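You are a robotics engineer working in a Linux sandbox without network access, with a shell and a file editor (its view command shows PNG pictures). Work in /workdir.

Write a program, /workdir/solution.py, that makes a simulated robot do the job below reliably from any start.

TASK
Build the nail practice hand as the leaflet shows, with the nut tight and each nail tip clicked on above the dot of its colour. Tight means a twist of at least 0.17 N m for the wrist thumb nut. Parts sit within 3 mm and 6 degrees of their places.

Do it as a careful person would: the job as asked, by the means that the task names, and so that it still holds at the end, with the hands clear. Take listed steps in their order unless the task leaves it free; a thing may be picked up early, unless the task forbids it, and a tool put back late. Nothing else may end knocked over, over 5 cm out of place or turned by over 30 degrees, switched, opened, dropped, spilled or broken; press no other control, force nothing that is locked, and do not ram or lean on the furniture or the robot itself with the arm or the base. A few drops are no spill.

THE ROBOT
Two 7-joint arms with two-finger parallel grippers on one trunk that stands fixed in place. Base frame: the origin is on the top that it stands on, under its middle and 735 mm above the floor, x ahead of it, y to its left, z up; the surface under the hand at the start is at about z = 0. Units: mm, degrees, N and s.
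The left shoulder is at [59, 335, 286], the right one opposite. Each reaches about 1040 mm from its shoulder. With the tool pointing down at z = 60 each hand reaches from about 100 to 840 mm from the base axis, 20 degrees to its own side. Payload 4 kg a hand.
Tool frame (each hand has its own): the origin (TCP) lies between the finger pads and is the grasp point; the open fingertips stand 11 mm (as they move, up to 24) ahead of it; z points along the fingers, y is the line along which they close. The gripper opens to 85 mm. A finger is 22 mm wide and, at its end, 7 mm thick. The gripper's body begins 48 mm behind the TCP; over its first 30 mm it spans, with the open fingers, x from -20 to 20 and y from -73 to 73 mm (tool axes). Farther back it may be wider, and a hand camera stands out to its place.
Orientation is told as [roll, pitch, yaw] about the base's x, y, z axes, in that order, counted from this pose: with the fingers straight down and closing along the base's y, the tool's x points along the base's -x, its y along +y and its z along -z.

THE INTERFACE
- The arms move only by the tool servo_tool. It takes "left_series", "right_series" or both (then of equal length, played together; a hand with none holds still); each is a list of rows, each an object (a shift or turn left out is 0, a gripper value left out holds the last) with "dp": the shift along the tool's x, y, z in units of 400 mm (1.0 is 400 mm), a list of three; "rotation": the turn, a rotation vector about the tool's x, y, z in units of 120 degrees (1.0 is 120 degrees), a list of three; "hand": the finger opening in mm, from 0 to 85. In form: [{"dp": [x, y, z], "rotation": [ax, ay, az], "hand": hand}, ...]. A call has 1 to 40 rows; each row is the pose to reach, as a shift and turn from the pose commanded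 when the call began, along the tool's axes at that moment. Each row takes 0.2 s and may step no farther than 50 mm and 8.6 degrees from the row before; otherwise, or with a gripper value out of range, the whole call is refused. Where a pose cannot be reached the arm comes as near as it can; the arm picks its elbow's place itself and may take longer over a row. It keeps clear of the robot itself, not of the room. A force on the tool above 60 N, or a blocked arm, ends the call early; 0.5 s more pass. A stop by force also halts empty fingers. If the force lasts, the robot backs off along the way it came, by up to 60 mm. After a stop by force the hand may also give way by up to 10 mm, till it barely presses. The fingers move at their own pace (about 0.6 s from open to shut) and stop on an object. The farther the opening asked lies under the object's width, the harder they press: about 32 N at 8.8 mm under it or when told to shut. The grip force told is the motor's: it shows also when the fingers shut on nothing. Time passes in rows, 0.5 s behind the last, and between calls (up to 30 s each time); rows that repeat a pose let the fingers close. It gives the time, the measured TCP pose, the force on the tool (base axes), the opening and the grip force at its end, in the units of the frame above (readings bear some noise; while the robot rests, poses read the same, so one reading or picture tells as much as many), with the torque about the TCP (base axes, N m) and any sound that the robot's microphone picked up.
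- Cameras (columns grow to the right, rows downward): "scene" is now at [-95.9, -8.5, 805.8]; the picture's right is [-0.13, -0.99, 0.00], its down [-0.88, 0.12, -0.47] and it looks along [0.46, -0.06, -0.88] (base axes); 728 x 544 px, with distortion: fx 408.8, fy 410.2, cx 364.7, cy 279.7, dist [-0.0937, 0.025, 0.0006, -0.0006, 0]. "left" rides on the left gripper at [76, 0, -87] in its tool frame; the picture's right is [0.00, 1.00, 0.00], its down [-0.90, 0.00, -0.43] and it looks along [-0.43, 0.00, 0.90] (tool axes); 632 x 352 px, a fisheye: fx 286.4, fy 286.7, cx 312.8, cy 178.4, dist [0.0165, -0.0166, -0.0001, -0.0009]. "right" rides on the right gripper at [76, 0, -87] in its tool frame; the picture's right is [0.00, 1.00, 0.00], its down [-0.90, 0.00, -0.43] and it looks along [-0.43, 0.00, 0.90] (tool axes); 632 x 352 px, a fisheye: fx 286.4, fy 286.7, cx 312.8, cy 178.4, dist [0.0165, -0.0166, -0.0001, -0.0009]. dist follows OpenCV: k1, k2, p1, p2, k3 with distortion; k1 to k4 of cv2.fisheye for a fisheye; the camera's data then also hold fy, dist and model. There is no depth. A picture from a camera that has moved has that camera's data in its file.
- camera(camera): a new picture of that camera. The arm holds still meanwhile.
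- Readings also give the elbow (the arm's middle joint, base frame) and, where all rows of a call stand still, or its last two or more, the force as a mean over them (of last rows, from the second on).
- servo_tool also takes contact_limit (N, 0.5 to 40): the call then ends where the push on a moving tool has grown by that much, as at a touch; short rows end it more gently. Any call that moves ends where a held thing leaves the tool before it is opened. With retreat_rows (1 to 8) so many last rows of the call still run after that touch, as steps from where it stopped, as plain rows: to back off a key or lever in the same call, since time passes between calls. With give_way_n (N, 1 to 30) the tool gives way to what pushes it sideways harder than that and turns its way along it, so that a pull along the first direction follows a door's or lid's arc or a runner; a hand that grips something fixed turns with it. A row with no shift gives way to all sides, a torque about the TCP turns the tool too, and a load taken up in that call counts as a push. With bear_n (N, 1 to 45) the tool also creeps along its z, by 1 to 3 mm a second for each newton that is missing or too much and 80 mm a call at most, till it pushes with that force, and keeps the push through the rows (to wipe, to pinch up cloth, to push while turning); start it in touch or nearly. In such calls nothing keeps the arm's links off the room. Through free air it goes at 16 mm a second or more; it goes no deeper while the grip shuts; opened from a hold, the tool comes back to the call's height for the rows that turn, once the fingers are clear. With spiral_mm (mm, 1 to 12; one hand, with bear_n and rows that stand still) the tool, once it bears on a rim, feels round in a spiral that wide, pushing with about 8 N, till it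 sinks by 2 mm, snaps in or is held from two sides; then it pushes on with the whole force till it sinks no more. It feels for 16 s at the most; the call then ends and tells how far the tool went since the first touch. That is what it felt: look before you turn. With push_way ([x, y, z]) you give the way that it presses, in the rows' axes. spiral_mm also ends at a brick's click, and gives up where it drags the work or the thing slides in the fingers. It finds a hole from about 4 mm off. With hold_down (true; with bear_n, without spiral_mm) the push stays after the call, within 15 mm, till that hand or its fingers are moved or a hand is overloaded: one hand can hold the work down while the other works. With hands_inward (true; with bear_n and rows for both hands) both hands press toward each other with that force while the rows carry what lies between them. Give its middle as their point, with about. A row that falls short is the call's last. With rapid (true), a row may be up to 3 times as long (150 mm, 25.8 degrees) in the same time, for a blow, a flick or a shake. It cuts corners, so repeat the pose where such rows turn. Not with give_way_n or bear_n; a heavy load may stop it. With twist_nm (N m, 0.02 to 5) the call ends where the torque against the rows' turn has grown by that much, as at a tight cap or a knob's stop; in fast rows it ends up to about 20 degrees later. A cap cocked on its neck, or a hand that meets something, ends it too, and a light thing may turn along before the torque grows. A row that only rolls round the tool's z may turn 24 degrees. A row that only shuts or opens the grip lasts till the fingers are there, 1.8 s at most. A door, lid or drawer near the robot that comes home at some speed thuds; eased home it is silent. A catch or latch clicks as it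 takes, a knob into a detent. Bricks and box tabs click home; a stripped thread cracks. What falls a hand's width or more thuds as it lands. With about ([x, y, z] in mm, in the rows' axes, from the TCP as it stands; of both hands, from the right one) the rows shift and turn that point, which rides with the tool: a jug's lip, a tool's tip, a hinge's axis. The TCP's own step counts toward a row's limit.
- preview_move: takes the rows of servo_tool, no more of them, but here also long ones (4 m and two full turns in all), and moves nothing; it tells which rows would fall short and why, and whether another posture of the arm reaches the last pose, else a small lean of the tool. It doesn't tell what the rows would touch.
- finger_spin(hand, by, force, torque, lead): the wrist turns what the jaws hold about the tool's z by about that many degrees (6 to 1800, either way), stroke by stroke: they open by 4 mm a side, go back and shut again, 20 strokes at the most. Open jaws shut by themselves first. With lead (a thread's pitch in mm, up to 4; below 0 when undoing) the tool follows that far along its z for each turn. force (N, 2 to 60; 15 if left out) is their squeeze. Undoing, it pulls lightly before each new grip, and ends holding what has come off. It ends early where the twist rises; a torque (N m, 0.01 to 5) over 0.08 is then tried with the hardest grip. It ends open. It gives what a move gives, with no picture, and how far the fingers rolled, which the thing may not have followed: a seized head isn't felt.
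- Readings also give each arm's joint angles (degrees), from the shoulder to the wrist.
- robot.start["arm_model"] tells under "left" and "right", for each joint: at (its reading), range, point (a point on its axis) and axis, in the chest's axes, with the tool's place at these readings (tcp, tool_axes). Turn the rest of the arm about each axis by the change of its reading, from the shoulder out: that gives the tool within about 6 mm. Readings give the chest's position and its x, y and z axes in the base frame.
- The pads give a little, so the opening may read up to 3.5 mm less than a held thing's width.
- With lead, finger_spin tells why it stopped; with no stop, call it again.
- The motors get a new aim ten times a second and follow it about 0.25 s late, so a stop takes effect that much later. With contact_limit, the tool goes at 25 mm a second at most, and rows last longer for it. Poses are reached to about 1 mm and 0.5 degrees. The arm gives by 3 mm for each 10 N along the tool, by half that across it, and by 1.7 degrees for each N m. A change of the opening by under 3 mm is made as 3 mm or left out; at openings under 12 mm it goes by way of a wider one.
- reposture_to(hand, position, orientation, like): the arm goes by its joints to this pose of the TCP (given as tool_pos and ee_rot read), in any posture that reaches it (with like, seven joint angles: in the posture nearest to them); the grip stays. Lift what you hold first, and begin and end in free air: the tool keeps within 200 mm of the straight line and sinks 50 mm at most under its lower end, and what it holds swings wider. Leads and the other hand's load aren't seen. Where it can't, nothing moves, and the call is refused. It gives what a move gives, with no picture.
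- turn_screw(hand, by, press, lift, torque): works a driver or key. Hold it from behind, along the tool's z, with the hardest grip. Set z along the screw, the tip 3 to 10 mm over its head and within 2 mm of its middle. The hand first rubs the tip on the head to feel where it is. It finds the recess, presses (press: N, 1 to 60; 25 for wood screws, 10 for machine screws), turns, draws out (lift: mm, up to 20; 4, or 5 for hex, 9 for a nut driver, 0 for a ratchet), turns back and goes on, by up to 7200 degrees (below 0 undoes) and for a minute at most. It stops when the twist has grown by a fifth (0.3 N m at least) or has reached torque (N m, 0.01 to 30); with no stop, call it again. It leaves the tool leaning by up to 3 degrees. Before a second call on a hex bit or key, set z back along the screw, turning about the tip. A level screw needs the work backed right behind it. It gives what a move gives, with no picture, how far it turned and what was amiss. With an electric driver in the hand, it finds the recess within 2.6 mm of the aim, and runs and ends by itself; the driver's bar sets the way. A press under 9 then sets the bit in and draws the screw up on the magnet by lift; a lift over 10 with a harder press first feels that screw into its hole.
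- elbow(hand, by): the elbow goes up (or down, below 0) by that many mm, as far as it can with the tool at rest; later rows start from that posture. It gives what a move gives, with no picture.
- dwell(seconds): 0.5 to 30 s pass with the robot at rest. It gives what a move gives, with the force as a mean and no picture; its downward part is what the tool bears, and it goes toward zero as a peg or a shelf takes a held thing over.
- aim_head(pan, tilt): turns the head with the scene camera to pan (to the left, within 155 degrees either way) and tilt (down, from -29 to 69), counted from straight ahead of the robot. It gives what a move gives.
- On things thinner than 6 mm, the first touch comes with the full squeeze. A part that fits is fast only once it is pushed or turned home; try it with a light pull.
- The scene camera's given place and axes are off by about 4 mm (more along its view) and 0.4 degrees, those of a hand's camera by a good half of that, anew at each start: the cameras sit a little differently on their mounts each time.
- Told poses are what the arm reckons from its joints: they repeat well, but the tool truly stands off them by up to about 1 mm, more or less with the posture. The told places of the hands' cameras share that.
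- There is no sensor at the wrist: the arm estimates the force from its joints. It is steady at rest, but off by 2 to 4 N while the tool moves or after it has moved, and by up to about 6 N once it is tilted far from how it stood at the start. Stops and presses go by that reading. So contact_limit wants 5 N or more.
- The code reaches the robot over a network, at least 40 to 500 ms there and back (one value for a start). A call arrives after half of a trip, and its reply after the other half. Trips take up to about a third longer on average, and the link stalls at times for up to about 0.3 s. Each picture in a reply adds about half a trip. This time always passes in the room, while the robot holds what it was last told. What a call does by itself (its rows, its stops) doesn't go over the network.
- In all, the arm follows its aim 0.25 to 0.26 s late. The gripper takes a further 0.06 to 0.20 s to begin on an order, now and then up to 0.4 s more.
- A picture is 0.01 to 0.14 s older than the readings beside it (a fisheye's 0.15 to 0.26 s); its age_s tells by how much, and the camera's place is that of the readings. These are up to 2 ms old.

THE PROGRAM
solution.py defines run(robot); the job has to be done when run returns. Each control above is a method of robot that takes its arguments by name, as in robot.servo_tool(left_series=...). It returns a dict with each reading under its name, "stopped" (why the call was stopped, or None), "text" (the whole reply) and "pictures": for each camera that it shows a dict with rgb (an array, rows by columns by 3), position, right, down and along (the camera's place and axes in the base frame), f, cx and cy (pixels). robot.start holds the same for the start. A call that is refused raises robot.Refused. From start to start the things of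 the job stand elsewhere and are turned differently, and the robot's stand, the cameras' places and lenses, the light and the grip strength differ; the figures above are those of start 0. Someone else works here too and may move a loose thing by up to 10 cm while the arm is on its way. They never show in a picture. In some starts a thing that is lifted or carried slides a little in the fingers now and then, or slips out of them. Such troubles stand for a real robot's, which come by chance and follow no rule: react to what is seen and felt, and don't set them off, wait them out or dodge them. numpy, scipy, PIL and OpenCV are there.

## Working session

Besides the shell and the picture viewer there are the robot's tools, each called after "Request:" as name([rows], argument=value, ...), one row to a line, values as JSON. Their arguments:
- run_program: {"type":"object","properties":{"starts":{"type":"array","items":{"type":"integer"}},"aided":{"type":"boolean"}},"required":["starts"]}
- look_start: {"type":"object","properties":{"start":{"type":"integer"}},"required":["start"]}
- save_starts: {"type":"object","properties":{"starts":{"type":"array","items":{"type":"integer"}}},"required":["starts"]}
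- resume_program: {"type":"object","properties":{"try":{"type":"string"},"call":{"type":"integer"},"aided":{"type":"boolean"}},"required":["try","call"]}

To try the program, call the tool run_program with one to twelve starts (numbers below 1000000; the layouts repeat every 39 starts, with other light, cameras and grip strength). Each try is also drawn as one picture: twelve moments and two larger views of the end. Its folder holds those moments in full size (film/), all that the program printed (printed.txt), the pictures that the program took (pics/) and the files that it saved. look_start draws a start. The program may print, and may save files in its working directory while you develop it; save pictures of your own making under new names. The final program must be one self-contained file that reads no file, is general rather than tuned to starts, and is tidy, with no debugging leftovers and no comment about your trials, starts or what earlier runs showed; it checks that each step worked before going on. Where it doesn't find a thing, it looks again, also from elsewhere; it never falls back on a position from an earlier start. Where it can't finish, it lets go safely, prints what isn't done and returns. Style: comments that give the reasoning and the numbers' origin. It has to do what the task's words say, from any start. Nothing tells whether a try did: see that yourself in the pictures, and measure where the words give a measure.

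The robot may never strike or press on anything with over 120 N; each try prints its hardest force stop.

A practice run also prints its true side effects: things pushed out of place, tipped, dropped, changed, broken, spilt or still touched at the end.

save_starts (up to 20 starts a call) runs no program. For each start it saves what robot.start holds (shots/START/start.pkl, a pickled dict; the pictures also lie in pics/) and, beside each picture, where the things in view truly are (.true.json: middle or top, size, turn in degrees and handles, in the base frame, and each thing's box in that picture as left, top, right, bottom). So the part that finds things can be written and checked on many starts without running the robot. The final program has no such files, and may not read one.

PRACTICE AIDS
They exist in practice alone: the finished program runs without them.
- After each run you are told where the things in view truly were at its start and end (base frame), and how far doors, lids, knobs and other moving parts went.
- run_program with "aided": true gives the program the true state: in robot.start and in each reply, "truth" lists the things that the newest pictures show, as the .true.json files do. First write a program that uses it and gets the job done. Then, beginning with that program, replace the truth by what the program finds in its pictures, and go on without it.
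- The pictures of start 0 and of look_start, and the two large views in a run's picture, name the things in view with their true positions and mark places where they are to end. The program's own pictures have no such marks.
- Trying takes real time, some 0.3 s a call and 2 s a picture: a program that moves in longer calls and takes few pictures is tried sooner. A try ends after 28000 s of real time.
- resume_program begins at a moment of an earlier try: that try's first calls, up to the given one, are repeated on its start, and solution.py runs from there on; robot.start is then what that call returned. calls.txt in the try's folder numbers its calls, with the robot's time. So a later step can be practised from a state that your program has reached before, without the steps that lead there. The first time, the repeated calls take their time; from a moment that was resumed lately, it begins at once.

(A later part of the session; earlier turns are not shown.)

Request:
run_program(starts=[39,41,81,43,45,47,49,51,52,53,55,57], aided=true)

```text
start 39: the program ran to its end; ended at 1999 s after 832 calls; force stops 0; side effects: none; picture: runs/036_start39/film.png
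truly, at the start (base frame, mm): practice hand rest middle [547.0, 73.0, 31.0], turned -86.0 degrees; palm piece middle [790.0, -15.0, 16.0], turned 170.0 degrees; practice thumb middle [301.0, 24.0, 12.0], turned 91.0 degrees; practice finger middle [373.0, -42.0, 12.0], turned 169.0 degrees; practice long finger middle [265.0, -68.0, 12.0], turned -180.0 degrees; practice finger middle [190.0, -102.0, 12.0], turned 92.0 degrees; practice little finger middle [314.0, -54.0, 12.0], turned 180.0 degrees; hand back piece middle [924.0, -52.0, 10.0], turned 19.0 degrees; red nail tip middle [378.0, 30.0, 8.0], turned 172.0 degrees; white nail tip middle [376.0, 116.0, 4.0], turned -143.0 degrees; pink nail tip middle [164.0, 57.0, 8.0], turned 152.0 degrees; purple nail tip middle [104.0, 101.0, 4.0], turned -108.0 degrees; teal nail tip middle [91.0, 27.0, 4.0], turned -79.0 degrees; wrist thumb nut middle [798.0, 84.0, 11.0], turned -77.0 degrees; practice hand leaflet middle [499.0, -314.0, 133.0], turned 178.0 degrees; card reader enter key middle [564.0, -536.0, 210.0], slid to -0.0 (shut 0.0, open 2.0)
truly, at the end (base frame, mm): practice hand rest middle [547.0, 73.0, 31.0], turned -86.0 degrees; palm piece middle [593.0, 87.0, 26.0], turned -87.0 degrees; practice thumb middle [583.0, 26.0, 34.0], turned -29.0 degrees; practice finger middle [517.0, 42.0, 34.0], turned -64.0 degrees; practice long finger middle [503.0, 72.0, 34.0], turned -81.0 degrees; practice finger middle [511.0, 105.0, 34.0], turned -96.0 degrees; practice little finger middle [525.0, 133.0, 34.0], turned -111.0 degrees; hand back piece middle [593.0, 87.0, 44.0], turned -86.0 degrees; red nail tip middle [570.0, 2.0, 41.0], turned -30.0 degrees; white nail tip middle [484.0, 26.0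, 41.0], turned -62.0 degrees; pink nail tip middle [460.0, 65.0, 41.0], turned -81.0 degrees; purple nail tip middle [475.0, 108.0, 41.0], turned -95.0 degrees; teal nail tip middle [498.0, 144.0, 41.0], turned -112.0 degrees; wrist thumb nut middle [626.0, 94.0, 57.0], turned -164.0 degrees; day cream jar middle [370.0, -590.0, 217.0], turned -180.0 degrees; payment card middle [490.0, -550.0, 185.0], turned 90.0 degrees
truly, parts that move: card reader enter key slides from 0 (shut) to 2 (open) mm: -0 at the start, -0 to -0 on the way, -0 at the end; card reader cancel key slides from 0 (shut) to 2 (open) mm: -0 at the start, -0 to -0 on the way, -0 at the end
                                                                                                                                                                                                                                                                                                                                                                                                                                                                                                                                                                                                                                                                                                                                                                                                                                                                                                                                                                                                                                                                                                                                                                                                                                                                                                                                                                                                                                                                                                                                                                                                                                                                                                                                                                                             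                                                                                                                                                                                                                                                                                                                                                                                                                                                                                                                                  .
the left arm finds no way to the back. | the left arm finds no way to the back. | the left arm finds no way to the back. | the left arm finds no way to the back. | The hand is built, its nut tight and all tips clicked on.
calls 833 real 2997 cpu 306 t 1998.4

start 41: the program ran to its end; ended at 1538 s after 673 calls; force stops 0; side effects: none; picture: runs/036_start41/film.png
truly, at the start (base frame, mm): practice hand rest middle [541.0, 28.0, 31.0], turned -1.0 degrees; palm piece middle [768.0, -67.0, 16.0], turned -180.0 degrees; practice thumb middle [228.0, -76.0, 12.0], turned -164.0 degrees; practice finger middle [358.0, -88.0, 12.0], turned -9.0 degrees; practice long finger middle [270.0, -65.0, 12.0], turned -180.0 degrees; practice finger middle [172.0, -58.0, 12.0], turned -180.0 degrees; practice little finger middle [337.0, 22.0, 12.0], turned -169.0 degrees; hand back piece middle [898.0, -66.0, 10.0], turned -180.0 degrees; red nail tip middle [383.0, 119.0, 4.0], turned 94.0 degrees; white nail tip middle [94.0, 84.0, 4.0], turned 58.0 degrees; pink nail tip middle [276.0, 34.0, 8.0], turned -119.0 degrees; purple nail tip middle [142.0, 172.0, 4.0], turned -33.0 degrees; teal nail tip middle [177.0, 28.0, 8.0], turned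 -145.0 degrees; wrist thumb nut middle [758.0, 105.0, 7.0], turned -101.0 degrees; practice hand leaflet middle [491.0, -303.0, 133.0], turned 178.0 degrees; finger parts tray middle [270.0, -32.0, 5.0], turned -180.0 degrees
truly, at the end (base frame, mm): practice hand rest middle [541.0, 28.0, 31.0], turned -1.0 degrees; palm piece middle [531.0, 74.0, 26.0], turned -1.0 degrees; practice thumb middle [592.0, 59.0, 34.0], turned 57.0 degrees; practice finger middle [569.0, -5.0, 34.0], turned 21.0 degrees; practice long finger middle [540.0, -18.0, 34.0], turned 6.0 degrees; practice finger middle [508.0, -7.0, 34.0], turned -9.0 degrees; practice little finger middle [479.0, 10.0, 34.0], turned -26.0 degrees; hand back piece middle [531.0, 75.0, 44.0], turned 0.0 degrees; red nail tip middle [615.0, 44.0, 41.0], turned 55.0 degrees; white nail tip middle [583.0, -38.0, 41.0], turned 20.0 degrees; pink nail tip middle [544.0, -61.0, 41.0], turned 6.0 degrees; purple nail tip middle [502.0, -43.0, 41.0], turned -10.0 degrees; teal nail tip middle [466.0, -17.0, 41.0], turned -26.0 degrees; wrist thumb nut middle [526.0, 108.0, 57.0], turned -100.0 degrees; day cream jar middle [370.0, -590.0, 217.0], turned -180.0 degrees; payment card middle [490.0, -550.0, 185.0], turned 90.0 degrees
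truly, parts that move: card reader enter key slides from 0 (shut) to 2 (open) mm: -0 at the start, -0 to -0 on the way, -0 at the end; card reader cancel key slides from 0 (shut) to 2 (open) mm: -0 at the start, -0 to -0 on the way, -0 at the end; card reader five key slides from 0 (shut) to 2 (open) mm: -0 at the start, -0 to -0 on the way, -0 at the end
                                                                                                                                                                                                                                                                                                                                                                                                                                                                                                                                                                                                                                                                                                                                                                                                                                                                                                                                                                                                                                                                                                                                                                                                                                                                                                                                                                                                                                                                                                                                                                                                                                                                                                                                                                                                                                                                                                                                                                                                                                                                                                                         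                                                                                                                                                                                                                                                                                                                                                                          .
The hand is built, its nut tight and all tips clicked on.
calls 674 real 2371 cpu 152 t 1538.1

start 81: the program ran to its end; ended at 1405 s after 592 calls; force stops 0; side effects: none; picture: runs/036_start81/film.png
truly, at the start (base frame, mm): practice hand rest middle [554.0, 59.0, 31.0], turned 4.0 degrees; palm piece middle [775.0, -86.0, 16.0], turned -178.0 degrees; practice thumb middle [216.0, -52.0, 12.0], turned 180.0 degrees; practice finger middle [371.0, -39.0, 12.0], turned 150.0 degrees; practice long finger middle [265.0, -68.0, 12.0], turned 180.0 degrees; practice finger middle [167.0, -61.0, 12.0], turned -180.0 degrees; practice little finger middle [314.0, -54.0, 12.0], turned 180.0 degrees; hand back piece middle [905.0, -82.0, 10.0], turned -178.0 degrees; red nail tip middle [292.0, 55.0, 8.0], turned 175.0 degrees; white nail tip middle [186.0, 54.0, 8.0], turned -131.0 degrees; pink nail tip middle [363.0, 35.0, 8.0], turned -180.0 degrees; purple nail tip middle [239.0, 34.0, 8.0], turned 102.0 degrees; teal nail tip middle [91.0, 37.0, 4.0], turned 22.0 degrees; wrist thumb nut middle [731.0, 165.0, 7.0], turned -97.0 degrees; practice hand leaflet middle [500.0, -307.0, 133.0], turned -177.0 degrees; finger parts tray middle [265.0, -35.0, 5.0], turned 180.0 degrees
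truly, at the end (base frame, mm): practice hand rest middle [554.0, 59.0, 31.0], turned 4.0 degrees; palm piece middle [540.0, 105.0, 26.0], turned 6.0 degrees; practice thumb middle [602.0, 96.0, 34.0], turned 60.0 degrees; practice finger middle [584.0, 30.0, 34.0], turned 23.0 degrees; practice long finger middle [557.0, 15.0, 34.0], turned 10.0 degrees; practice finger middle [524.0, 22.0, 34.0], turned -7.0 degrees; practice little finger middle [494.0, 37.0, 34.0], turned -22.0 degrees; hand back piece middle [540.0, 105.0, 44.0], turned 5.0 degrees; red nail tip middle [625.0, 82.0, 41.0], turned 60.0 degrees; white nail tip middle [599.0, -4.0, 41.0], turned 23.0 degrees; pink nail tip middle [565.0, -28.0, 41.0], turned 11.0 degrees; purple nail tip middle [520.0, -14.0, 41.0], turned -5.0 degrees; teal nail tip middle [483.0, 9.0, 41.0], turned -22.0 degrees; wrist thumb nut middle [532.0, 138.0, 57.0], turned -93.0 degrees; day cream jar middle [370.0, -590.0, 217.0], turned -180.0 degrees; payment card middle [490.0, -550.0, 185.0], turned 90.0 degrees
truly, parts that move: card reader enter key slides from 0 (shut) to 2 (open) mm: -0 at the start, -0 to -0 on the way, -0 at the end; card reader cancel key slides from 0 (shut) to 2 (open) mm: -0 at the start, -0 to -0 on the way, -0 at the end; card reader five key slides from 0 (shut) to 2 (open) mm: -0 at the start, -0 to -0 on the way, -0 at the end
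                                                                                                                                                                                                                                                                                                                                                                                                                                                                                                                                                                                                                                                                                                                                                                                                                                                                                                                                                                                                                                                                                                                                                                                                                                                                                                                                                                                                                                                                                                                                                                                                                                                                                                                                                                                                                                                                                                                                                                                                                                                                                                                                                                                                                                                                                                                                                                                                                                                                                                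   .
The hand is built, its nut tight and all tips clicked on.
calls 593 real 2276 cpu 152 t 1404.4

start 43: the program ran to its end; ended at 1343 s after 555 calls; force stops 0; side effects: none; picture: runs/036_start43/film.png
truly, at the start (base frame, mm): practice hand rest middle [219.0, 144.0, 31.0], turned -177.0 degrees; palm piece middle [313.0, 425.0, 16.0], turned -78.0 degrees; practice thumb middle [357.0, -192.0, 12.0], turned -95.0 degrees; practice finger middle [349.0, -30.0, 12.0], turned -111.0 degrees; practice long finger middle [318.0, -135.0, 12.0], turned -90.0 degrees; practice finger middle [311.0, -233.0, 12.0], turned -90.0 degrees; practice little finger middle [304.0, -86.0, 12.0], turned -90.0 degrees; hand back piece middle [286.0, 552.0, 10.0], turned -78.0 degrees; red nail tip middle [195.0, -71.0, 8.0], turned 171.0 degrees; white nail tip middle [217.0, -202.0, 8.0], turned 28.0 degrees; pink nail tip middle [215.0, -37.0, 8.0], turned -90.0 degrees; purple nail tip middle [205.0, -122.0, 8.0], turned 8.0 degrees; teal nail tip middle [140.0, -232.0, 4.0], turned -26.0 degrees; wrist thumb nut middle [196.0, 495.0, 11.0], turned -24.0 degrees; practice hand leaflet middle [551.0, 117.0, 133.0], turned -95.0 degrees; card reader enter key middle [787.0, 163.0, 210.0], slid to -0.0 (shut 0.0, open 2.0)
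truly, at the end (base frame, mm): practice hand rest middle [219.0, 144.0, 31.0], turned -177.0 degrees; palm piece middle [233.0, 98.0, 26.0], turned -177.0 degrees; practice thumb middle [171.0, 110.0, 34.0], turned -122.0 degrees; practice finger middle [189.0, 175.0, 34.0], turned -155.0 degrees; practice long finger middle [219.0, 189.0, 34.0], turned -171.0 degrees; practice finger middle [252.0, 181.0, 34.0], turned 173.0 degrees; practice little finger middle [282.0, 165.0, 34.0], turned 156.0 degrees; hand back piece middle [233.0, 98.0, 44.0], turned -177.0 degrees; red nail tip middle [148.0, 125.0, 41.0], turned -121.0 degrees; white nail tip middle [174.0, 208.0, 41.0], turned -154.0 degrees; pink nail tip middle [213.0, 232.0, 41.0], turned -173.0 degrees; purple nail tip middle [256.0, 217.0, 41.0], turned 174.0 degrees; teal nail tip middle [293.0, 192.0, 41.0], turned 157.0 degrees; wrist thumb nut middle [239.0, 65.0, 57.0], turned 148.0 degrees; till plug middle [800.0, 540.0, 197.0], turned 180.0 degrees; desk bell middle [810.0, -530.0, 216.0], turned 180.0 degrees
truly, parts that move: card reader enter key slides from 0 (shut) to 2 (open) mm: -0 at the start, -0 to -0 on the way, -0 at the end; card reader cancel key slides from 0 (shut) to 2 (open) mm: -0 at the start, -0 to -0 on the way, -0 at the end
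                                                                                                                                                                                                                                                                                                                                                                                                                                                                                                                                                                                                                                                                                                                                                                                                                                                                                                                                                                                                                                                                                                                                                                                                                                                                                                                                                                                                                                                                                                                                                                                                                                                                                                                                                                                                                                                                                                                                                                                                                                                                                                                                                                                                                                                                                                                                                                                                                                                                                                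   .
The hand is built, its nut tight and all tips clicked on.
calls 556 real 2282 cpu 178 t 1342.9

start 45: the program ran to its end; ended at 1378 s after 658 calls; force stops 0; side effects: none; picture: runs/036_start45/film.png
truly, at the start (base frame, mm): practice hand rest middle [542.0, 34.0, 31.0], turned -171.0 degrees; palm piece middle [791.0, 2.0, 16.0], turned 170.0 degrees; practice thumb middle [216.0, -52.0, 12.0], turned -180.0 degrees; practice finger middle [376.0, -44.0, 12.0], turned 166.0 degrees; practice long finger middle [313.0, -130.0, 12.0], turned -88.0 degrees; practice finger middle [167.0, -61.0, 12.0], turned -180.0 degrees; practice little finger middle [314.0, -54.0, 12.0], turned -180.0 degrees; hand back piece middle [919.0, -20.0, 10.0], turned 170.0 degrees; red nail tip middle [166.0, 192.0, 4.0], turned -48.0 degrees; white nail tip middle [330.0, 62.0, 8.0], turned 171.0 degrees; pink nail tip middle [368.0, 67.0, 8.0], turned 107.0 degrees; purple nail tip middle [265.0, 35.0, 8.0], turned 180.0 degrees; teal nail tip middle [100.0, 45.0, 4.0], turned -105.0 degrees; wrist thumb nut middle [981.0, 74.0, 11.0], turned -134.0 degrees; practice hand leaflet middle [462.0, -307.0, 133.0], turned -179.0 degrees; finger parts tray middle [265.0, -35.0, 5.0], turned -180.0 degrees
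truly, at the end (base frame, mm): practice hand rest middle [542.0, 33.0, 31.0], turned -171.0 degrees; palm piece middle [560.0, -11.0, 26.0], turned -171.0 degrees; practice thumb middle [499.0, -6.0, 34.0], turned -116.0 degrees; practice finger middle [510.0, 60.0, 34.0], turned -151.0 degrees; practice long finger middle [537.0, 77.0, 34.0], turned -166.0 degrees; practice finger middle [570.0, 72.0, 34.0], turned 179.0 degrees; practice little finger middle [602.0, 60.0, 34.0], turned 162.0 degrees; hand back piece middle [560.0, -11.0, 44.0], turned -170.0 degrees; red nail tip middle [474.0, 6.0, 41.0], turned -115.0 degrees; white nail tip middle [492.0, 92.0, 41.0], turned -152.0 degrees; pink nail tip middle [527.0, 119.0, 41.0], turned -167.0 degrees; purple nail tip middle [571.0, 109.0, 41.0], turned 180.0 degrees; teal nail tip middle [611.0, 88.0, 41.0], turned 161.0 degrees; wrist thumb nut middle [570.0, -44.0, 57.0], turned 48.0 degrees; day cream jar middle [370.0, -590.0, 217.0], turned -180.0 degrees; payment card middle [490.0, -550.0, 185.0], turned 90.0 degrees
truly, parts that move: card reader enter key slides from 0 (shut) to 2 (open) mm: -0 at the start, -0 to -0 on the way, -0 at the end; card reader cancel key slides from 0 (shut) to 2 (open) mm: -0 at the start, -0 to -0 on the way, -0 at the end
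                                                                                                                                                                                                                                                                                                                                                                                                                                                                                                                                                                                                                                                                                                                                                                                                                                                                                                                                                                                                                                                                                                                                                                                                                                                                                                                                                                                                                                                                                                                                                                                                                                                                                                                                                                                                                                                                                                                                                                                                                                                                                                                                                                                                                                                                                                                                                                                                                                                                                                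   .
The hand is built, its nut tight and all tips clicked on.
calls 659 real 2209 cpu 174 t 1377.5

start 47: the program ran to its end; ended at 1231 s after 576 calls; force stops 0; side effects: none; picture: runs/036_start47/film.png
truly, at the start (base frame, mm): practice hand rest middle [313.0, 226.0, 31.0], turned -89.0 degrees; palm piece middle [442.0, 435.0, 16.0], turned -89.0 degrees; practice thumb middle [235.0, 63.0, 8.0], turned -13.0 degrees; practice finger middle [500.0, 168.0, 8.0], turned 67.0 degrees; practice long finger middle [432.0, -105.0, 12.0], turned 113.0 degrees; practice finger middle [411.0, -183.0, 12.0], turned -90.0 degrees; practice little finger middle [404.0, -36.0, 12.0], turned -90.0 degrees; hand back piece middle [441.0, 565.0, 10.0], turned -89.0 degrees; red nail tip middle [281.0, -7.0, 8.0], turned 149.0 degrees; white nail tip middle [301.0, -208.0, 8.0], turned -65.0 degrees; pink nail tip middle [265.0, -260.0, 4.0], turned -142.0 degrees; purple nail tip middle [239.0, -209.0, 4.0], turned 51.0 degrees; teal nail tip middle [298.0, -81.0, 8.0], turned -153.0 degrees; wrist thumb nut middle [240.0, 564.0, 7.0], turned -63.0 degrees; finger parts tray middle [385.0, -85.0, 5.0], turned -90.0 degrees; practice hand leaflet middle [664.0, 217.0, 133.0], turned -91.0 degrees
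truly, at the end (base frame, mm): practice hand rest middle [312.0, 225.0, 31.0], turned -89.0 degrees; palm piece middle [358.0, 238.0, 26.0], turned -90.0 degrees; practice thumb middle [345.0, 177.0, 34.0], turned -33.0 degrees; practice finger middle [280.0, 198.0, 34.0], turned -68.0 degrees; practice long finger middle [267.0, 227.0, 34.0], turned -84.0 degrees; practice finger middle [277.0, 260.0, 34.0], turned -99.0 degrees; practice little finger middle [293.0, 289.0, 34.0], turned -117.0 degrees; hand back piece middle [358.0, 238.0, 44.0], turned -90.0 degrees; red nail tip middle [330.0, 154.0, 41.0], turned -32.0 degrees; white nail tip middle [247.0, 184.0, 41.0], turned -68.0 degrees; pink nail tip middle [224.0, 223.0, 41.0], turned -86.0 degrees; purple nail tip middle [241.0, 265.0, 41.0], turned -98.0 degrees; teal nail tip middle [267.0, 302.0, 41.0], turned -117.0 degrees; wrist thumb nut middle [392.0, 242.0, 57.0], turned -160.0 degrees; palm parts tray middle [410.0, 501.0, 5.0], turned -89.0 degrees
                                                                                                                                                                                                                                                                                                                                                                                                                                                                                                                                                                                                                                                                                                                                                                                                                                                                                                                                                                                                                                                                                                                                                                                                                                                                                                                                                                                                             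                                                                                                                                                                                                                                                                                                                                                                                                                                                                                                                                                                                                                                                                                                                                                                                                                                                                                                                                                                                                                                                                                      .
The hand is built, its nut tight and all tips clicked on.
calls 577 real 2015 cpu 156 t 1231.2

start 49: the program ran to its end; ended at 3064 s after 1236 calls; force stops 1, the hardest at 60 N; side effects: none; picture: runs/036_start49/film.png
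truly, at the start (base frame, mm): practice hand rest middle [277.0, 203.0, 31.0], turned -91.0 degrees; palm piece middle [366.0, 439.0, 16.0], turned -88.0 degrees; practice thumb middle [352.0, -134.0, 12.0], turned -90.0 degrees; practice finger middle [456.0, 205.0, 8.0], turned 31.0 degrees; practice long finger middle [368.0, -85.0, 12.0], turned -90.0 degrees; practice finger middle [361.0, -183.0, 12.0], turned -90.0 degrees; practice little finger middle [354.0, -36.0, 12.0], turned -90.0 degrees; hand back piece middle [361.0, 569.0, 10.0], turned -88.0 degrees; red nail tip middle [241.0, -112.0, 8.0], turned -43.0 degrees; white nail tip middle [274.0, -67.0, 8.0], turned -54.0 degrees; pink nail tip middle [236.0, 15.0, 8.0], turned 157.0 degrees; purple nail tip middle [267.0, -258.0, 4.0], turned -58.0 degrees; teal nail tip middle [199.0, -223.0, 4.0], turned 40.0 degrees; wrist thumb nut middle [150.0, 364.0, 7.0], turned 120.0 degrees; practice hand leaflet middle [618.0, 205.0, 133.0], turned -91.0 degrees; finger parts tray middle [335.0, -85.0, 5.0], turned -90.0 degrees
truly, at the end (base frame, mm): practice hand rest middle [277.0, 203.0, 31.0], turned -91.0 degrees; palm piece middle [324.0, 214.0, 26.0], turned -92.0 degrees; practice thumb middle [308.0, 153.0, 34.0], turned -34.0 degrees; practice finger middle [245.0, 176.0, 34.0], turned -70.0 degrees; practice long finger middle [232.0, 206.0, 34.0], turned -85.0 degrees; practice finger middle [244.0, 238.0, 34.0], turned -101.0 degrees; practice little finger middle [249.0, 272.0, 34.0], turned -117.0 degrees; hand back piece middle [325.0, 213.0, 44.0], turned -91.0 degrees; red nail tip middle [293.0, 130.0, 41.0], turned -35.0 degrees; white nail tip middle [211.0, 164.0, 41.0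], turned -70.0 degrees; pink nail tip middle [189.0, 203.0, 41.0], turned -85.0 degrees; purple nail tip middle [208.0, 245.0, 41.0], turned -100.0 degrees; teal nail tip middle [230.0, 281.0, 43.0], turned 63.0 degrees; wrist thumb nut middle [358.0, 217.0, 57.0], turned 23.0 degrees; palm parts tray middle [337.0, 510.0, 5.0], turned -88.0 degrees
truly, parts that move: card reader cancel key slides from 0 (shut) to 2 (open) mm: -0 at the start, -0 to -0 on the way, -0 at the end; card reader enter key slides from 0 (shut) to 2 (open) mm: -0 at the start, -0 to -0 on the way, -0 at the end
                                                                                                                                                                                                                                                                                                                                                                                                                                                                                                                                                                                                                                                                                                                                                                                                                                                                                                                                                                                                                                                                                                                                                                                                                                                                                                                                                                                                                                                                                                                                                                                                                                                                                                                                                                                                                                                                       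                                                                                                                                                                                                                                                                                      .
the teal tip is not seen on its seat. | the little finger is not in its place. | the little finger is not in its place. | the little finger is not in its place. | the teal tip is not seen on its seat. | the teal tip finds no tenon, and may be the wrong way round. | the teal tip is not seen on its seat. | Going on without it: the teal tip could not be put on. | Not done: teal tip.
calls 1237 real 4419 cpu 700 t 3063.8

start 51: the program ran to its end; ended at 1292 s after 518 calls; force stops 0; side effects: none; picture: runs/036_start51/film.png
truly, at the start (base frame, mm): practice hand rest middle [386.0, 202.0, 31.0], turned -105.0 degrees; palm piece middle [404.0, 458.0, 16.0], turned -75.0 degrees; practice thumb middle [402.0, -134.0, 12.0], turned -90.0 degrees; practice finger middle [402.0, 13.0, 12.0], turned 117.0 degrees; practice long finger middle [418.0, -85.0, 12.0], turned -90.0 degrees; practice finger middle [411.0, -183.0, 12.0], turned -90.0 degrees; practice little finger middle [404.0, -36.0, 12.0], turned -90.0 degrees; hand back piece middle [370.0, 584.0, 10.0], turned -75.0 degrees; red nail tip middle [324.0, -255.0, 4.0], turned -179.0 degrees; white nail tip middle [258.0, -257.0, 4.0], turned -92.0 degrees; pink nail tip middle [284.0, 23.0, 8.0], turned -4.0 degrees; purple nail tip middle [321.0, -207.0, 8.0], turned 22.0 degrees; teal nail tip middle [304.0, -115.0, 8.0], turned -33.0 degrees; wrist thumb nut middle [266.0, 493.0, 11.0], turned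 -3.0 degrees; practice hand leaflet middle [652.0, 208.0, 133.0], turned -88.0 degrees; finger parts tray middle [385.0, -85.0, 5.0], turned -90.0 degrees
truly, at the end (base frame, mm): practice hand rest middle [386.0, 202.0, 31.0], turned -105.0 degrees; palm piece middle [435.0, 200.0, 26.0], turned -105.0 degrees; practice thumb middle [405.0, 145.0, 34.0], turned -49.0 degrees; practice finger middle [362.0, 243.0, 34.0], turned -114.0 degrees; practice long finger middle [344.0, 215.0, 34.0], turned -100.0 degrees; practice finger middle [349.0, 182.0, 34.0], turned -84.0 degrees; practice little finger middle [386.0, 267.0, 34.0], turned -131.0 degrees; hand back piece middle [434.0, 200.0, 44.0], turned -105.0 degrees; red nail tip middle [384.0, 127.0, 41.0], turned -49.0 degrees; white nail tip middle [313.0, 179.0, 41.0], turned -85.0 degrees; pink nail tip middle [301.0, 222.0, 41.0], turned -99.0 degrees; purple nail tip middle [478.0, -39.0, 8.0], turned 133.0 degrees; teal nail tip middle [304.0, -115.0, 8.0], turned -33.0 degrees; wrist thumb nut middle [467.0, 196.0, 57.0], turned -110.0 degrees; palm parts tray middle [356.0, 514.0, 5.0], turned -75.0 degrees
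                                                                                                                                                                                                                                                                                                                                                                                                                                                                                                                                                                                                                                                                                                                                                                                                                                                                                                                                                                                                                                                                                                                                                                                                                                                                                                                                                                                                                                                                                                                                                                                                                                                                                                                                                                                                                                                                                                                                                                                                                                                                                                                                                                                                                                                                                                                                                                                                                .
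the purple tip has slipped out of the jaws. | Stopping: the leaflet, the rest or a tray is not to be seen. | Not done: purple tip, teal tip.
calls 519 real 2312 cpu 420 t 1291.3

start 52: the program ran to its end; ended at 1294 s after 648 calls; force stops 0; side effects: none; picture: runs/036_start52/film.png
truly, at the start (base frame, mm): practice hand rest middle [570.0, -39.0, 31.0], turned -5.0 degrees; palm piece middle [768.0, -67.0, 16.0], turned 180.0 degrees; practice thumb middle [216.0, -52.0, 12.0], turned 180.0 degrees; practice finger middle [429.0, -47.0, 8.0], turned 0.0 degrees; practice long finger middle [265.0, -68.0, 12.0], turned 180.0 degrees; practice finger middle [167.0, -61.0, 12.0], turned 180.0 degrees; practice little finger middle [314.0, -54.0, 12.0], turned 180.0 degrees; hand back piece middle [898.0, -67.0, 10.0], turned 180.0 degrees; red nail tip middle [325.0, 58.0, 8.0], turned 39.0 degrees; white nail tip middle [151.0, 37.0, 8.0], turned -77.0 degrees; pink nail tip middle [381.0, 36.0, 8.0], turned 102.0 degrees; purple nail tip middle [253.0, 42.0, 8.0], turned -48.0 degrees; teal nail tip middle [92.0, 61.0, 4.0], turned -135.0 degrees; wrist thumb nut middle [724.0, 241.0, 7.0], turned -107.0 degrees; practice hand leaflet middle [495.0, -305.0, 133.0], turned -177.0 degrees; card reader enter key middle [564.0, -536.0, 210.0], slid to -0.0 (shut 0.0, open 2.0)
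truly, at the end (base frame, mm): practice hand rest middle [570.0, -38.0, 31.0], turned -5.0 degrees; palm piece middle [563.0, 9.0, 26.0], turned -4.0 degrees; practice thumb middle [622.0, -11.0, 34.0], turned 51.0 degrees; practice finger middle [596.0, -72.0, 34.0], turned 17.0 degrees; practice long finger middle [565.0, -83.0, 34.0], turned 2.0 degrees; practice finger middle [533.0, -70.0, 34.0], turned -15.0 degrees; practice little finger middle [507.0, -51.0, 34.0], turned -30.0 degrees; hand back piece middle [563.0, 9.0, 44.0], turned -4.0 degrees; red nail tip middle [644.0, -28.0, 41.0], turned 52.0 degrees; white nail tip middle [606.0, -107.0, 41.0], turned 18.0 degrees; pink nail tip middle [566.0, -126.0, 41.0], turned 1.0 degrees; purple nail tip middle [524.0, -106.0, 41.0], turned -14.0 degrees; teal nail tip middle [492.0, -76.0, 41.0], turned -30.0 degrees; wrist thumb nut middle [561.0, 43.0, 57.0], turned -122.0 degrees; day cream jar middle [370.0, -590.0, 217.0], turned -180.0 degrees; payment card middle [490.0, -550.0, 185.0], turned 90.0 degrees
truly, parts that move: card reader enter key slides from 0 (shut) to 2 (open) mm: -0 at the start, -0 to -0 on the way, -0 at the end; card reader cancel key slides from 0 (shut) to 2 (open) mm: -0 at the start, -0 to -0 on the way, -0 at the end
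                                                                                                                                                                                                                                                                                                                                                                                                                                                                                                                                                                                                                                                                                                                                                                                                                                                                                                                                                                                                                                                                                                                                                                                                                                                                                                                                                                                                                                                                                                                                                                                                                                                                                                                                                                                                                                                                                                                                                                                                                                                                                                                                                                                                                                                                                                                                                                                                                                                                                                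   .
The hand is built, its nut tight and all tips clicked on.
calls 649 real 2240 cpu 160 t 1293.8

start 53: the program ran to its end; ended at 1452 s after 642 calls; force stops 0; side effects: none; picture: runs/036_start53/film.png
truly, at the start (base frame, mm): practice hand rest middle [276.0, 205.0, 31.0], turned -80.0 degrees; palm piece middle [342.0, 440.0, 16.0], turned -87.0 degrees; practice thumb middle [312.0, -126.0, 12.0], turned 95.0 degrees; practice finger middle [368.0, -13.0, 12.0], turned -4.0 degrees; practice long finger middle [318.0, -85.0, 12.0], turned -90.0 degrees; practice finger middle [311.0, -183.0, 12.0], turned -90.0 degrees; practice little finger middle [304.0, -36.0, 12.0], turned -90.0 degrees; hand back piece middle [326.0, 580.0, 10.0], turned 10.0 degrees; red nail tip middle [176.0, -77.0, 8.0], turned -176.0 degrees; white nail tip middle [214.0, -239.0, 4.0], turned 102.0 degrees; pink nail tip middle [200.0, -30.0, 8.0], turned -87.0 degrees; purple nail tip middle [158.0, -225.0, 4.0], turned -86.0 degrees; teal nail tip middle [213.0, -75.0, 8.0], turned -81.0 degrees; practice hand leaflet middle [562.0, 202.0, 133.0], turned -91.0 degrees; payment card middle [800.0, 140.0, 185.0], turned -180.0 degrees; card reader middle [860.0, 230.0, 212.0], turned -90.0 degrees
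truly, at the end (base frame, mm): practice hand rest middle [274.0, 207.0, 31.0], turned -79.0 degrees; palm piece middle [318.0, 227.0, 26.0], turned -80.0 degrees; practice thumb middle [314.0, 165.0, 34.0], turned -23.0 degrees; practice finger middle [234.0, 233.0, 34.0], turned -87.0 degrees; practice long finger middle [230.0, 200.0, 34.0], turned -72.0 degrees; practice finger middle [248.0, 174.0, 34.0], turned -57.0 degrees; practice little finger middle [246.0, 262.0, 34.0], turned -109.0 degrees; hand back piece middle [318.0, 227.0, 44.0], turned -78.0 degrees; red nail tip middle [304.0, 139.0, 41.0], turned -22.0 degrees; white nail tip middle [218.0, 154.0, 41.0], turned -58.0 degrees; pink nail tip middle [189.0, 186.0, 41.0], turned -73.0 degrees; purple nail tip middle [198.0, 231.0, 41.0], turned -88.0 degrees; teal nail tip middle [218.0, 271.0, 41.0], turned -106.0 degrees; wrist thumb nut middle [350.0, 238.0, 57.0], turned 123.0 degrees; till plug middle [800.0, 590.0, 197.0], turned -180.0 degrees; desk bell middle [810.0, -480.0, 216.0], turned -180.0 degrees
                                                                                                                                                                                                                                                                                                                                                                                                                                                                                                                                                                                                                                                                                                                                                                                                                                                                                                                                                                                                                                                                                                                                                                                                                                                                                                                                                 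                                                                                                                                                                                                                                                                                                                                                                                                                                                                                                                                                                                                                                                                                                                                                                                                                                                                                                                                                                                                                                                                    .
the rest is not where it was. | the purple tip has slipped out of the jaws. | The hand is built, its nut tight and all tips clicked on.
calls 643 real 2506 cpu 221 t 1451.8

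start 55: the program ran to its end; ended at 2122 s after 821 calls; force stops 0; side effects: none; picture: runs/036_start55/film.png
truly, at the start (base frame, mm): practice hand rest middle [370.0, 199.0, 31.0], turned 96.0 degrees; palm piece middle [411.0, 419.0, 16.0], turned -87.0 degrees; practice thumb middle [438.0, -158.0, 12.0], turned -45.0 degrees; practice finger middle [411.0, 13.0, 12.0], turned -90.0 degrees; practice long finger middle [476.0, -235.0, 8.0], turned -87.0 degrees; practice finger middle [404.0, -93.0, 12.0], turned -92.0 degrees; practice little finger middle [404.0, -36.0, 12.0], turned -90.0 degrees; hand back piece middle [372.0, 553.0, 10.0], turned -57.0 degrees; red nail tip middle [316.0, -20.0, 8.0], turned 81.0 degrees; white nail tip middle [167.0, 35.0, 4.0], turned 107.0 degrees; pink nail tip middle [315.0, 13.0, 8.0], turned -90.0 degrees; purple nail tip middle [315.0, -85.0, 8.0], turned -90.0 degrees; teal nail tip middle [305.0, -257.0, 4.0], turned 55.0 degrees; wrist thumb nut middle [308.0, 436.0, 11.0], turned 57.0 degrees; practice hand leaflet middle [647.0, 261.0, 133.0], turned -88.0 degrees; finger parts tray middle [385.0, -85.0, 5.0], turned -90.0 degrees
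truly, at the end (base frame, mm): practice hand rest middle [369.0, 200.0, 31.0], turned 96.0 degrees; palm piece middle [324.0, 184.0, 26.0], turned 95.0 degrees; practice thumb middle [333.0, 245.0, 34.0], turned 152.0 degrees; practice finger middle [407.0, 169.0, 34.0], turned 87.0 degrees; practice long finger middle [415.0, 202.0, 34.0], turned 102.0 degrees; practice finger middle [398.0, 231.0, 34.0], turned 118.0 degrees; practice little finger middle [394.0, 139.0, 34.0], turned 71.0 degrees; hand back piece middle [324.0, 184.0, 44.0], turned 97.0 degrees; red nail tip middle [346.0, 269.0, 41.0], turned 151.0 degrees; white nail tip middle [431.0, 247.0, 41.0], turned 115.0 degrees; pink nail tip middle [457.0, 211.0, 41.0], turned 102.0 degrees; purple nail tip middle [444.0, 167.0, 41.0], turned 87.0 degrees; teal nail tip middle [421.0, 129.0, 41.0], turned 68.0 degrees; wrist thumb nut middle [291.0, 176.0, 57.0], turned 138.0 degrees; palm parts tray middle [376.0, 484.0, 5.0], turned -87.0 degrees
truly, parts that move: card reader enter key slides from 0 (shut) to 2 (open) mm: -0 at the start, -0 to -0 on the way, -0 at the end; card reader cancel key slides from 0 (shut) to 2 (open) mm: -0 at the start, -0 to -0 on the way, -0 at the end
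                                                                                                                                                                                                                                                                                                                                                                                                                                                                                                                                                                                                                                                                                                                                                                                                                                                                                                                                                                                                                                                                                                                                                                                                                                                                                                                                                                                                                                                                                                                                                                                                                                                                                                                                                                                                                                                                                                                                                                                                                                                                                                                                                                                                                                                                                                                                                                                                        .
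the long finger has slipped out of the jaws. | the pink tip has slipped out of the jaws. | The hand is built, its nut tight and all tips clicked on.
calls 822 real 3351 cpu 582 t 2122.1

start 57: the program ran to its end; ended at 1622 s after 766 calls; force stops 0; side effects: none; picture: runs/036_start57/film.png
truly, at the start (base frame, mm): practice hand rest middle [543.0, 37.0, 31.0], turned -175.0 degrees; palm piece middle [822.0, -67.0, 16.0], turned -161.0 degrees; practice thumb middle [216.0, -52.0, 12.0], turned -180.0 degrees; practice finger middle [544.0, -159.0, 8.0], turned -117.0 degrees; practice long finger middle [262.0, -88.0, 12.0], turned -4.0 degrees; practice finger middle [167.0, -61.0, 12.0], turned -180.0 degrees; practice little finger middle [314.0, -54.0, 12.0], turned 180.0 degrees; hand back piece middle [963.0, -24.0, 10.0], turned -154.0 degrees; red nail tip middle [239.0, 32.0, 8.0], turned 120.0 degrees; white nail tip middle [147.0, 101.0, 4.0], turned 173.0 degrees; pink nail tip middle [158.0, 143.0, 4.0], turned -134.0 degrees; purple nail tip middle [151.0, 33.0, 8.0], turned 39.0 degrees; teal nail tip middle [192.0, 28.0, 8.0], turned 106.0 degrees; wrist thumb nut middle [781.0, 39.0, 11.0], turned -171.0 degrees; finger parts tray middle [265.0, -35.0, 5.0], turned -180.0 degrees; practice hand leaflet middle [668.0, -318.0, 133.0], turned -179.0 degrees
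truly, at the end (base frame, mm): practice hand rest middle [584.0, 114.0, 31.0], turned -175.0 degrees; palm piece middle [600.0, 69.0, 26.0], turned -174.0 degrees; practice thumb middle [538.0, 77.0, 34.0], turned -117.0 degrees; practice finger middle [553.0, 144.0, 34.0], turned -153.0 degrees; practice long finger middle [582.0, 159.0, 34.0], turned -169.0 degrees; practice finger middle [614.0, 152.0, 34.0], turned 176.0 degrees; practice little finger middle [645.0, 138.0, 34.0], turned 158.0 degrees; hand back piece middle [600.0, 69.0, 44.0], turned -173.0 degrees; red nail tip middle [514.0, 90.0, 41.0], turned -118.0 degrees; white nail tip middle [537.0, 176.0, 41.0], turned -153.0 degrees; pink nail tip middle [574.0, 201.0, 41.0], turned -167.0 degrees; purple nail tip middle [616.0, 188.0, 41.0], turned 178.0 degrees; teal nail tip middle [656.0, 165.0, 41.0], turned 159.0 degrees; wrist thumb nut middle [608.0, 36.0, 57.0], turned 9.0 degrees; day cream jar middle [370.0, -590.0, 217.0], turned -180.0 degrees; payment card middle [490.0, -550.0, 185.0], turned 90.0 degrees
truly, parts that move: card reader enter key slides from 0 (shut) to 2 (open) mm: -0 at the start, -0 to -0 on the way, -0 at the end; card reader five key slides from 0 (shut) to 2 (open) mm: -0 at the start, -0 to -0 on the way, -0 at the end; card reader cancel key slides from 0 (shut) to 2 (open) mm: -0 at the start, -0 to -0 on the way, -0 at the end
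                                                                                                                                                                                                                                                                                                                                                                                                                                                                                                                                                                                                                                                                                                                                                                                                                                                                                                                                                                                                                                                                                                                                                                                                                                                                                                                                                                                                                                                                                                                                                                                                                                                                                                                                                                                                                                                                                                                                                                                                                                                                                                                                                                                                                                                                                                                                                                                                                                                       .
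the pink tip has slipped out of the jaws. | The hand is built, its nut tight and all tips clicked on.
calls 767 real 2639 cpu 259 t 1622.2
```

```bash
cd /workdir; awk '/purple tip has slipped/{f=1} f' runs/036_start51/printed.txt | head -8 | sed 's/np.float64//g' | cut -c1-260; grep -m1 survey runs/036_start51/printed.txt | sed 's/np.float64//g' | cut -c1-260; echo; awk '/^== teal tip/{f=1} f' runs/036_start49/printed.txt | grep -v -E "^(search|survey|  stock|  rest|  tray|  colour|  at grip)" | head -32 | cut -c1-190
```

```text
Trying again: the purple tip has slipped out of the jaws.
survey 0.94 {'rest': ('[378.3 201.5   0. ] yaw -105.0 tilt 0.0', (0.32)), 'green tray': ('[358.3 511.5  -0. ] yaw 105.0 tilt 0.0', (0.93)), 'grey tray': ('[386.  -86.6  -0.1] yaw 90.1 tilt 0.0', (0.95))}
survey 0.94 {'rest': ('[378.3 201.5   0. ] yaw -105.0 tilt 0.0', (0.32)), 'green tray': ('[360.8 513.2  -0.1] yaw 105.3 tilt 0.0', (0.84)), 'grey tray': ('[386.  -86.6  -0.1] yaw 90.1 tilt 0.0', (0.95))}
survey 0.94 {'rest': ('[ 881.9 -118.4   -0. ] yaw 91.8 tilt 0.0', (0.33)), 'green tray': ('[360.8 513.2  -0.1] yaw 105.3 tilt 0.0', (0.84)), 'grey tray': ('[386.  -86.6  -0.1] yaw 90.1 tilt 0.0', (0.95))}
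survey 0.94 {'rest': ('[381.3 202.7   0. ] yaw -105.0 tilt 0.0', (0.34)), 'green tray': ('[360.4 512.4  -0. ] yaw 105.4 tilt 0.0', (0.98)), 'grey tray': ('[389.5 -85.4  -0.1] yaw 90.1 tilt 0.0', (0.96))}
survey 0.94 {'rest': ('[381.3 202.7   0. ] yaw -105.0 tilt 0.0', (0.34)), 'green tray': ('[360.4 512.4  -0. ] yaw 105.4 tilt 0.0', (0.98)), 'grey tray': ('[389.5 -85.4  -0.1] yaw 90.1 tilt 0.0', (0.96))}
survey 0.93 {'rest': ('[ 883.2 -242.6    0. ] yaw 85.1 tilt 0.0', (0.27)), 'green tray': ('[358.7 511.9  -0.1] yaw 105.2 tilt 0.0', (0.89)), 'grey tray': ('[386.5 -83.9  -0.1] yaw 90.0 tilt 0.0', (0.91))}
survey 0.93 {'rest': ('[ 883.2 -242.6    0. ] yaw 85.1 tilt 0.0', (0.27)), 'green tray': ('[358.7 511.9  -0.1] yaw 105.2 tilt 0.0', (0.89)), 'grey tray': ('[389.  -81.3  -0.2] yaw 90.1 tilt 0.0', (0.95))}
survey 0.91 {'rest': ('[879.9 784.3  -0. ] yaw 86.5 tilt 0.0', (0.5)), 'green tray': ('[360.1 513.6  -0.1] yaw 105.4 tilt 0.0', (0.93)), 'grey tray': ('[388.3 -81.4  -0.2] yaw 90.1 tilt 0.0', (0.94))}

== teal tip 592
-- slide teal tip [('left', [42.0, 0.0])] [ 184.9 -207.9   -0.2] yaw 42.5 tilt 0.0 592
  ways 0.720 0.474
  located teal tip [ 198.2 -223.2   -0.2] yaw 41.3 tilt 0.0 0.97 1.00 0.25 T[199, -223] z0 yaw 40 tilt 0
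  pressed [-0.2 -0.9 -0.7 -0.2 -0.3  0.1] [1.1 1.7 3.6]
  slid [-13.3  15.3   0.    0.    0.    1.2] [ 1.4 -0.5  2.9]
  now [ 184.9 -207.9   -0.2] yaw 42.5 tilt 0.0 T[186, -207] z0 yaw 41 tilt 0
-- mount teal tip [('left', [133.0, -20.0])] None 612
  ways 0.640 0.378
  located teal tip [ 186.  -207.    -0.4] yaw 41.9 tilt 0.0 0.96 1.00 0.32 T[186, -207] z0 yaw 41 tilt 0
  ground 0.3 [-0.3  0.   5.9] -0.4
  gripped 14.4 22.7 [ 0.6  1.1 -0.   0.   0.   0.7] 0.78
  base little finger [-0.   0.8  0.7  0.   0.   0.2] 0.95 0.51 T[260, 267] z26 yaw -117 tilt 0 [258.4 267.6  26.2] yaw -116.9 tilt 0.0
  in hand [-0.3 -0.6 -0. ] [ 0.  0. -0.] 0.91 0.70 0.41 [233.7 280.6  70.2] yaw -117.4 tilt 0.1 T[233, 281] z70 yaw -119 tilt 0
  in hand [-0.3 -0.7 -0. ] [-0.   0.4 -0. ] 0.93 0.69 0.39 [233.8 280.6  70.2] yaw -117.4 tilt 0.3 T[233, 281] z70 yaw -119 tilt 0
  touch [ 0.2 -0.4  3.  -0.1  0.   0.3] [ 0.  -2.3  8.8] 0
  touch [-0.6  0.3  1.6  0.  -0.1 -0.2] [-1.9  1.2  9.8] 0
  push [233.5 280.2  63.9] [-1.8 -0.1 15.5] 0
  push [234.  280.1  61.4] [ 0.1  0.4 18. ] 0
  sits teal tip [-4.9 -0.2  1.9 -0.   0.   0.3] 0.35 1.00 T[227, 280] z40 yaw -108 tilt 7 wanted [233.9 279.9  35.9] yaw -117.4 tilt 0.0 True
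Trying again: the teal tip is not seen on its seat.
  sits teal tip [-7.8  0.8  0.8 -0.  -0.   9.2] 0.89 1.00 T[227, 280] z40 yaw -108 tilt 7 wanted [234.6 280.1  36.6] yaw -117.3 tilt 0.0 True
  fallen? teal tip [220.2 285.1  33.6] yaw -105.9 tilt 0.0 0.56
  examined teal tip [226.9 280.6  41.1] yaw -107.5 tilt 0.0 0.90 1.00 0.55 level 0.38 -0.22 T[227, 280] z40 yaw -108 tilt 7
  examined teal tip [226.8 280.6  42. ] yaw -107.4 tilt 0.0 0.92 1.00 0.63 level 0.23 -0.35 T[227, 280] z40 yaw -108 tilt 7
-- carry teal tip [('right', [163.0, 20.0])] [259.5 411.6   4. ] yaw -178.0 tilt 0.0 740
elbow right [ 45.8  61.6 -44.2  58.1  20.7  67.   73.9]
  -> [ 55.3  55.8 -17.6  58.9  -4.9  65.2  88. ]
  askew teal tip [ 0.2  0.3 -1.7 -0.   0.   0.3] 0.88 1.00 T[227, 280] z40 yaw -108 tilt 7
  ground -2.0 [0.9 0.6 0. ] 40.3
  gripped 14.0 22.8 [ 1.2  0.2  0.  -0.   0.  -0.1] 0.76
  in hand [-0.5 -0.6  0. ] [ 0.  -0.  -0.1] 0.88 0.55 0.46 [258.8 412.   43.7] yaw -178.0 tilt 0.1 T[259, 412] z46 yaw -180 tilt 2
```

```bash
cd /workdir && awk '/^== teal tip/{f=1} f' runs/036_start49/printed.txt | grep -v -E "^(search|survey|  stock|  rest|  tray|  colour|  at grip|elbow|  ->|  ways|  in hand|  ground|  located)" | sed -n 22,75p | cut -c1-175; grep -n "60" runs/036_start49/printed.txt | grep -i -E "force|stopped" | cut -c1-200 | head -3
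```

```text
  examined teal tip [259.5 412.5   4.4] yaw 179.3 tilt 0.0 0.97 1.00 0.69 level 0.96 0.68 T[259, 412] z4 yaw 179 tilt 0
-- mount teal tip [('right', [89.0, 20.0])] None 774
  gripped 14.4 22.7 [-0.2  0.4 -0.  -0.  -0.   0.5] 0.94
  base little finger [ 1.5  5.8  0.  -0.   0.  14. ] 0.34 0.35 T[255, 274] z26 yaw -100 tilt 3 [262.  272.7  26. ] yaw -103.5 tilt 0.0
Trying again: the little finger is not in its place.
  sits teal tip [-1.2 -1.6 -0.3  0.  -0.  11.4] 0.39 1.00 T[260, 412] z4 yaw 179 tilt 0 wanted [234.4 279.9  36.5] yaw -117.3 tilt 0.0 False
  examined teal tip [259.6 411.6   4.5] yaw 179.2 tilt 0.0 0.98 1.00 0.76 level 0.98 0.75 T[260, 412] z4 yaw 179 tilt 0
-- mount teal tip [('right', [89.0, 10.0])] None 835
  gripped 14.4 22.4 [-0.6  0.3 -0.  -0.   0.  -0.7] 0.95
  base little finger [-1.3  0.7  0.   0.  -0.   4.3] 0.17 0.50 T[255, 274] z26 yaw -100 tilt 3 [259.3 267.5  25.9] yaw -113.3 tilt 0.0
Trying again: the little finger is not in its place.
  sits teal tip [ 0.5 -1.8 -0.4  0.   0.  11.3] 0.39 1.00 T[263, 411] z4 yaw -180 tilt 0 wanted [234.6 280.1  36.2] yaw -117.3 tilt 0.0 False
  examined teal tip [262.6 411.3   5. ] yaw 179.9 tilt 0.0 0.96 1.00 0.66 level 0.96 0.65 T[263, 411] z4 yaw -180 tilt 0
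-- mount teal tip [('right', [-90.0, -20.0])] None 898
  gripped 14.4 22.8 [-0.2 -0.4 -0.  -0.   0.   2.2] 0.76
  base little finger [ 1.2  6.4  0.4 -0.  -0.  13.4] 0.21 0.59 T[255, 274] z26 yaw -100 tilt 3 [261.2 273.5  26.1] yaw -104.1 tilt 0.0
Trying again: the little finger is not in its place.
  sits teal tip [ 0.7 -1.9 -0.3  0.   0.  11.5] 0.38 1.00 T[263, 413] z4 yaw 178 tilt 0 wanted [234.7 279.8  36.5] yaw -117.3 tilt 0.0 False
  examined teal tip [262.6 412.6   4.7] yaw 178.7 tilt 0.0 0.98 1.00 0.74 level 0.97 0.73 T[263, 413] z4 yaw 178 tilt 0
-- mount teal tip [('right', [-91.0, -10.0])] None 968
  gripped 14.4 22.7 [-0.5 -0.1 -0.  -0.   0.   1.3] 0.82
  base little finger [-2.3  7.5  0.6 -0.   0.  16.7] 0.51 0.74 T[255, 274] z26 yaw -100 tilt 3 [257.4 274.5  26.1] yaw -100.7 tilt 0.0
  touch [ 0.7  0.7  3.6 -0.   0.2  0. ] [-2.5 -0.4  4.2] 0
  touch [-0.1  0.6  2.9  0.2 -0.2  0. ] [-0.4  1.4  6.4] 0
  touch [ 0.2  0.8  3.1  0.3 -0.2  0.1] [-0.3 -0.9  6.1] 0
  touch [ 0.1  0.7  2.7  0.3 -0.2  0.1] [-0.8 -3.9  6.5] 0
  touch [0.2 1.2 1.8 0.1 0.2 0.2] [-0.9  0.5  4.1] 0
  push [230.  280.8  64.3] [-2.2 -0.6  7.5] 0
  push [229.8 281.   64.2] [-1.9 -3.1 13.5] 0
  push [229.5 280.9  64.1] [-2.3 -2.9 17.9] 0
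  push [229.2 280.8  61.2] [ 0.  -2.9 18.1] 0
  sits teal tip [-7.   1.7  2.3  0.   0.  -0.6] 0.96 1.00 T[228, 281] z39 yaw -120 tilt 2 wanted [234.2 280.5  35.8] yaw -117.6 tilt 0.0 True
Trying again: the teal tip is not seen on its seat.
  sits teal tip [-6.6  1.9  1.3 -0.  -0.  -3.7] 0.98 1.00 T[228, 281] z39 yaw -120 tilt 2 wanted [234.4 279.8  36.3] yaw -117.3 tilt 0.0 True
  fallen? teal tip [228.7 278.   25.7] yaw -118.0 tilt 0.0 0.41
  examined teal tip [227.9 281.8  40.1] yaw -120.1 tilt 0.0 0.89 1.00 0.53 level 0.37 -0.22 T[228, 281] z39 yaw -120 tilt 2
  examined teal tip [227.9 281.5  39.6] yaw -119.4 tilt 0.0 0.90 1.00 0.56 level 0.35 -0.21 T[228, 281] z39 yaw -120 tilt 2
-- carry teal tip [('left', [-29.0, -30.0])] [259.5 411.6   4. ] yaw -118.0 tilt 0.0 1056
  askew teal tip [ 0.1 -0.2 -0.2 -0.   0.   0.3] 0.94 1.00 T[228, 281] z39 yaw -120 tilt 2
  gripped 14.4 22.6 [0.1 0.8 0.  0.  0.  1.1] 0.24
  examined teal tip [262.7 412.1   4.2] yaw -117.0 tilt 0.0 0.97 1.00 0.69 level 0.97 0.69 T[263, 412] z4 yaw -118 tilt 0
-- mount teal tip [('left', [153.0, 20.0])] None 1084
  gripped 14.4 22.2 [ 0.6  0.7 -0.  -0.   0.  -0.6] 0.93
  base little finger [-0.6  5.3 -0.  -0.   0.  11.7] 0.55 0.36 T[256, 273] z26 yaw -105 tilt 1 [259.7 272.   26.2] yaw -105.8 tilt 0.0
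  touch [ 0.3  0.4  3.4  0.4 -0.1 -0.1] [-0.7  0.8 13. ] 0
  touch [-0.1 -0.   2.7 -0.2  0.1 -0.1] [ 0.2  0.8 13.1] 0
  touch [ 0.2  0.4  2.9  0.1  0.  -0. ] [ 0.   2.9 13.9] 0
  touch [-0.1  0.5  2.5  0.2  0.2 -0. ] [ 1.1 -0.1 13. ] 0
  touch [-0.2  0.7  2.5  0.4  0.4 -0.1] [ 1.2  2.6 11.4] 0
  touch [-0.1  0.4  2.7  0.  -0.1 -0.1] [ 0.9  1.2 13.6] 0
  touch [-0.5 -0.   2.5 -0.  -0.  -0.1] [-1.3  0.5 10.2] 0
  touch [-0.2  0.2  2.6  0.  -0.1 -0. ] [ 1.1  1.9 13.2] 0
  touch [ 0.2 -0.1  2.4  0.1  0.5 -0.1] [-0.5 -0.1 11.2] 0
  touch [-0.1  0.2  2.9  0.   0.1 -0.1] [ 0.8  2.3 13.8] 0
281:  [535] servo_tool stopped in row 3 (right hand): the force on the tool passed its limit at 60 N (the readings are from after the stop); the commanded pose is now the measured one
```

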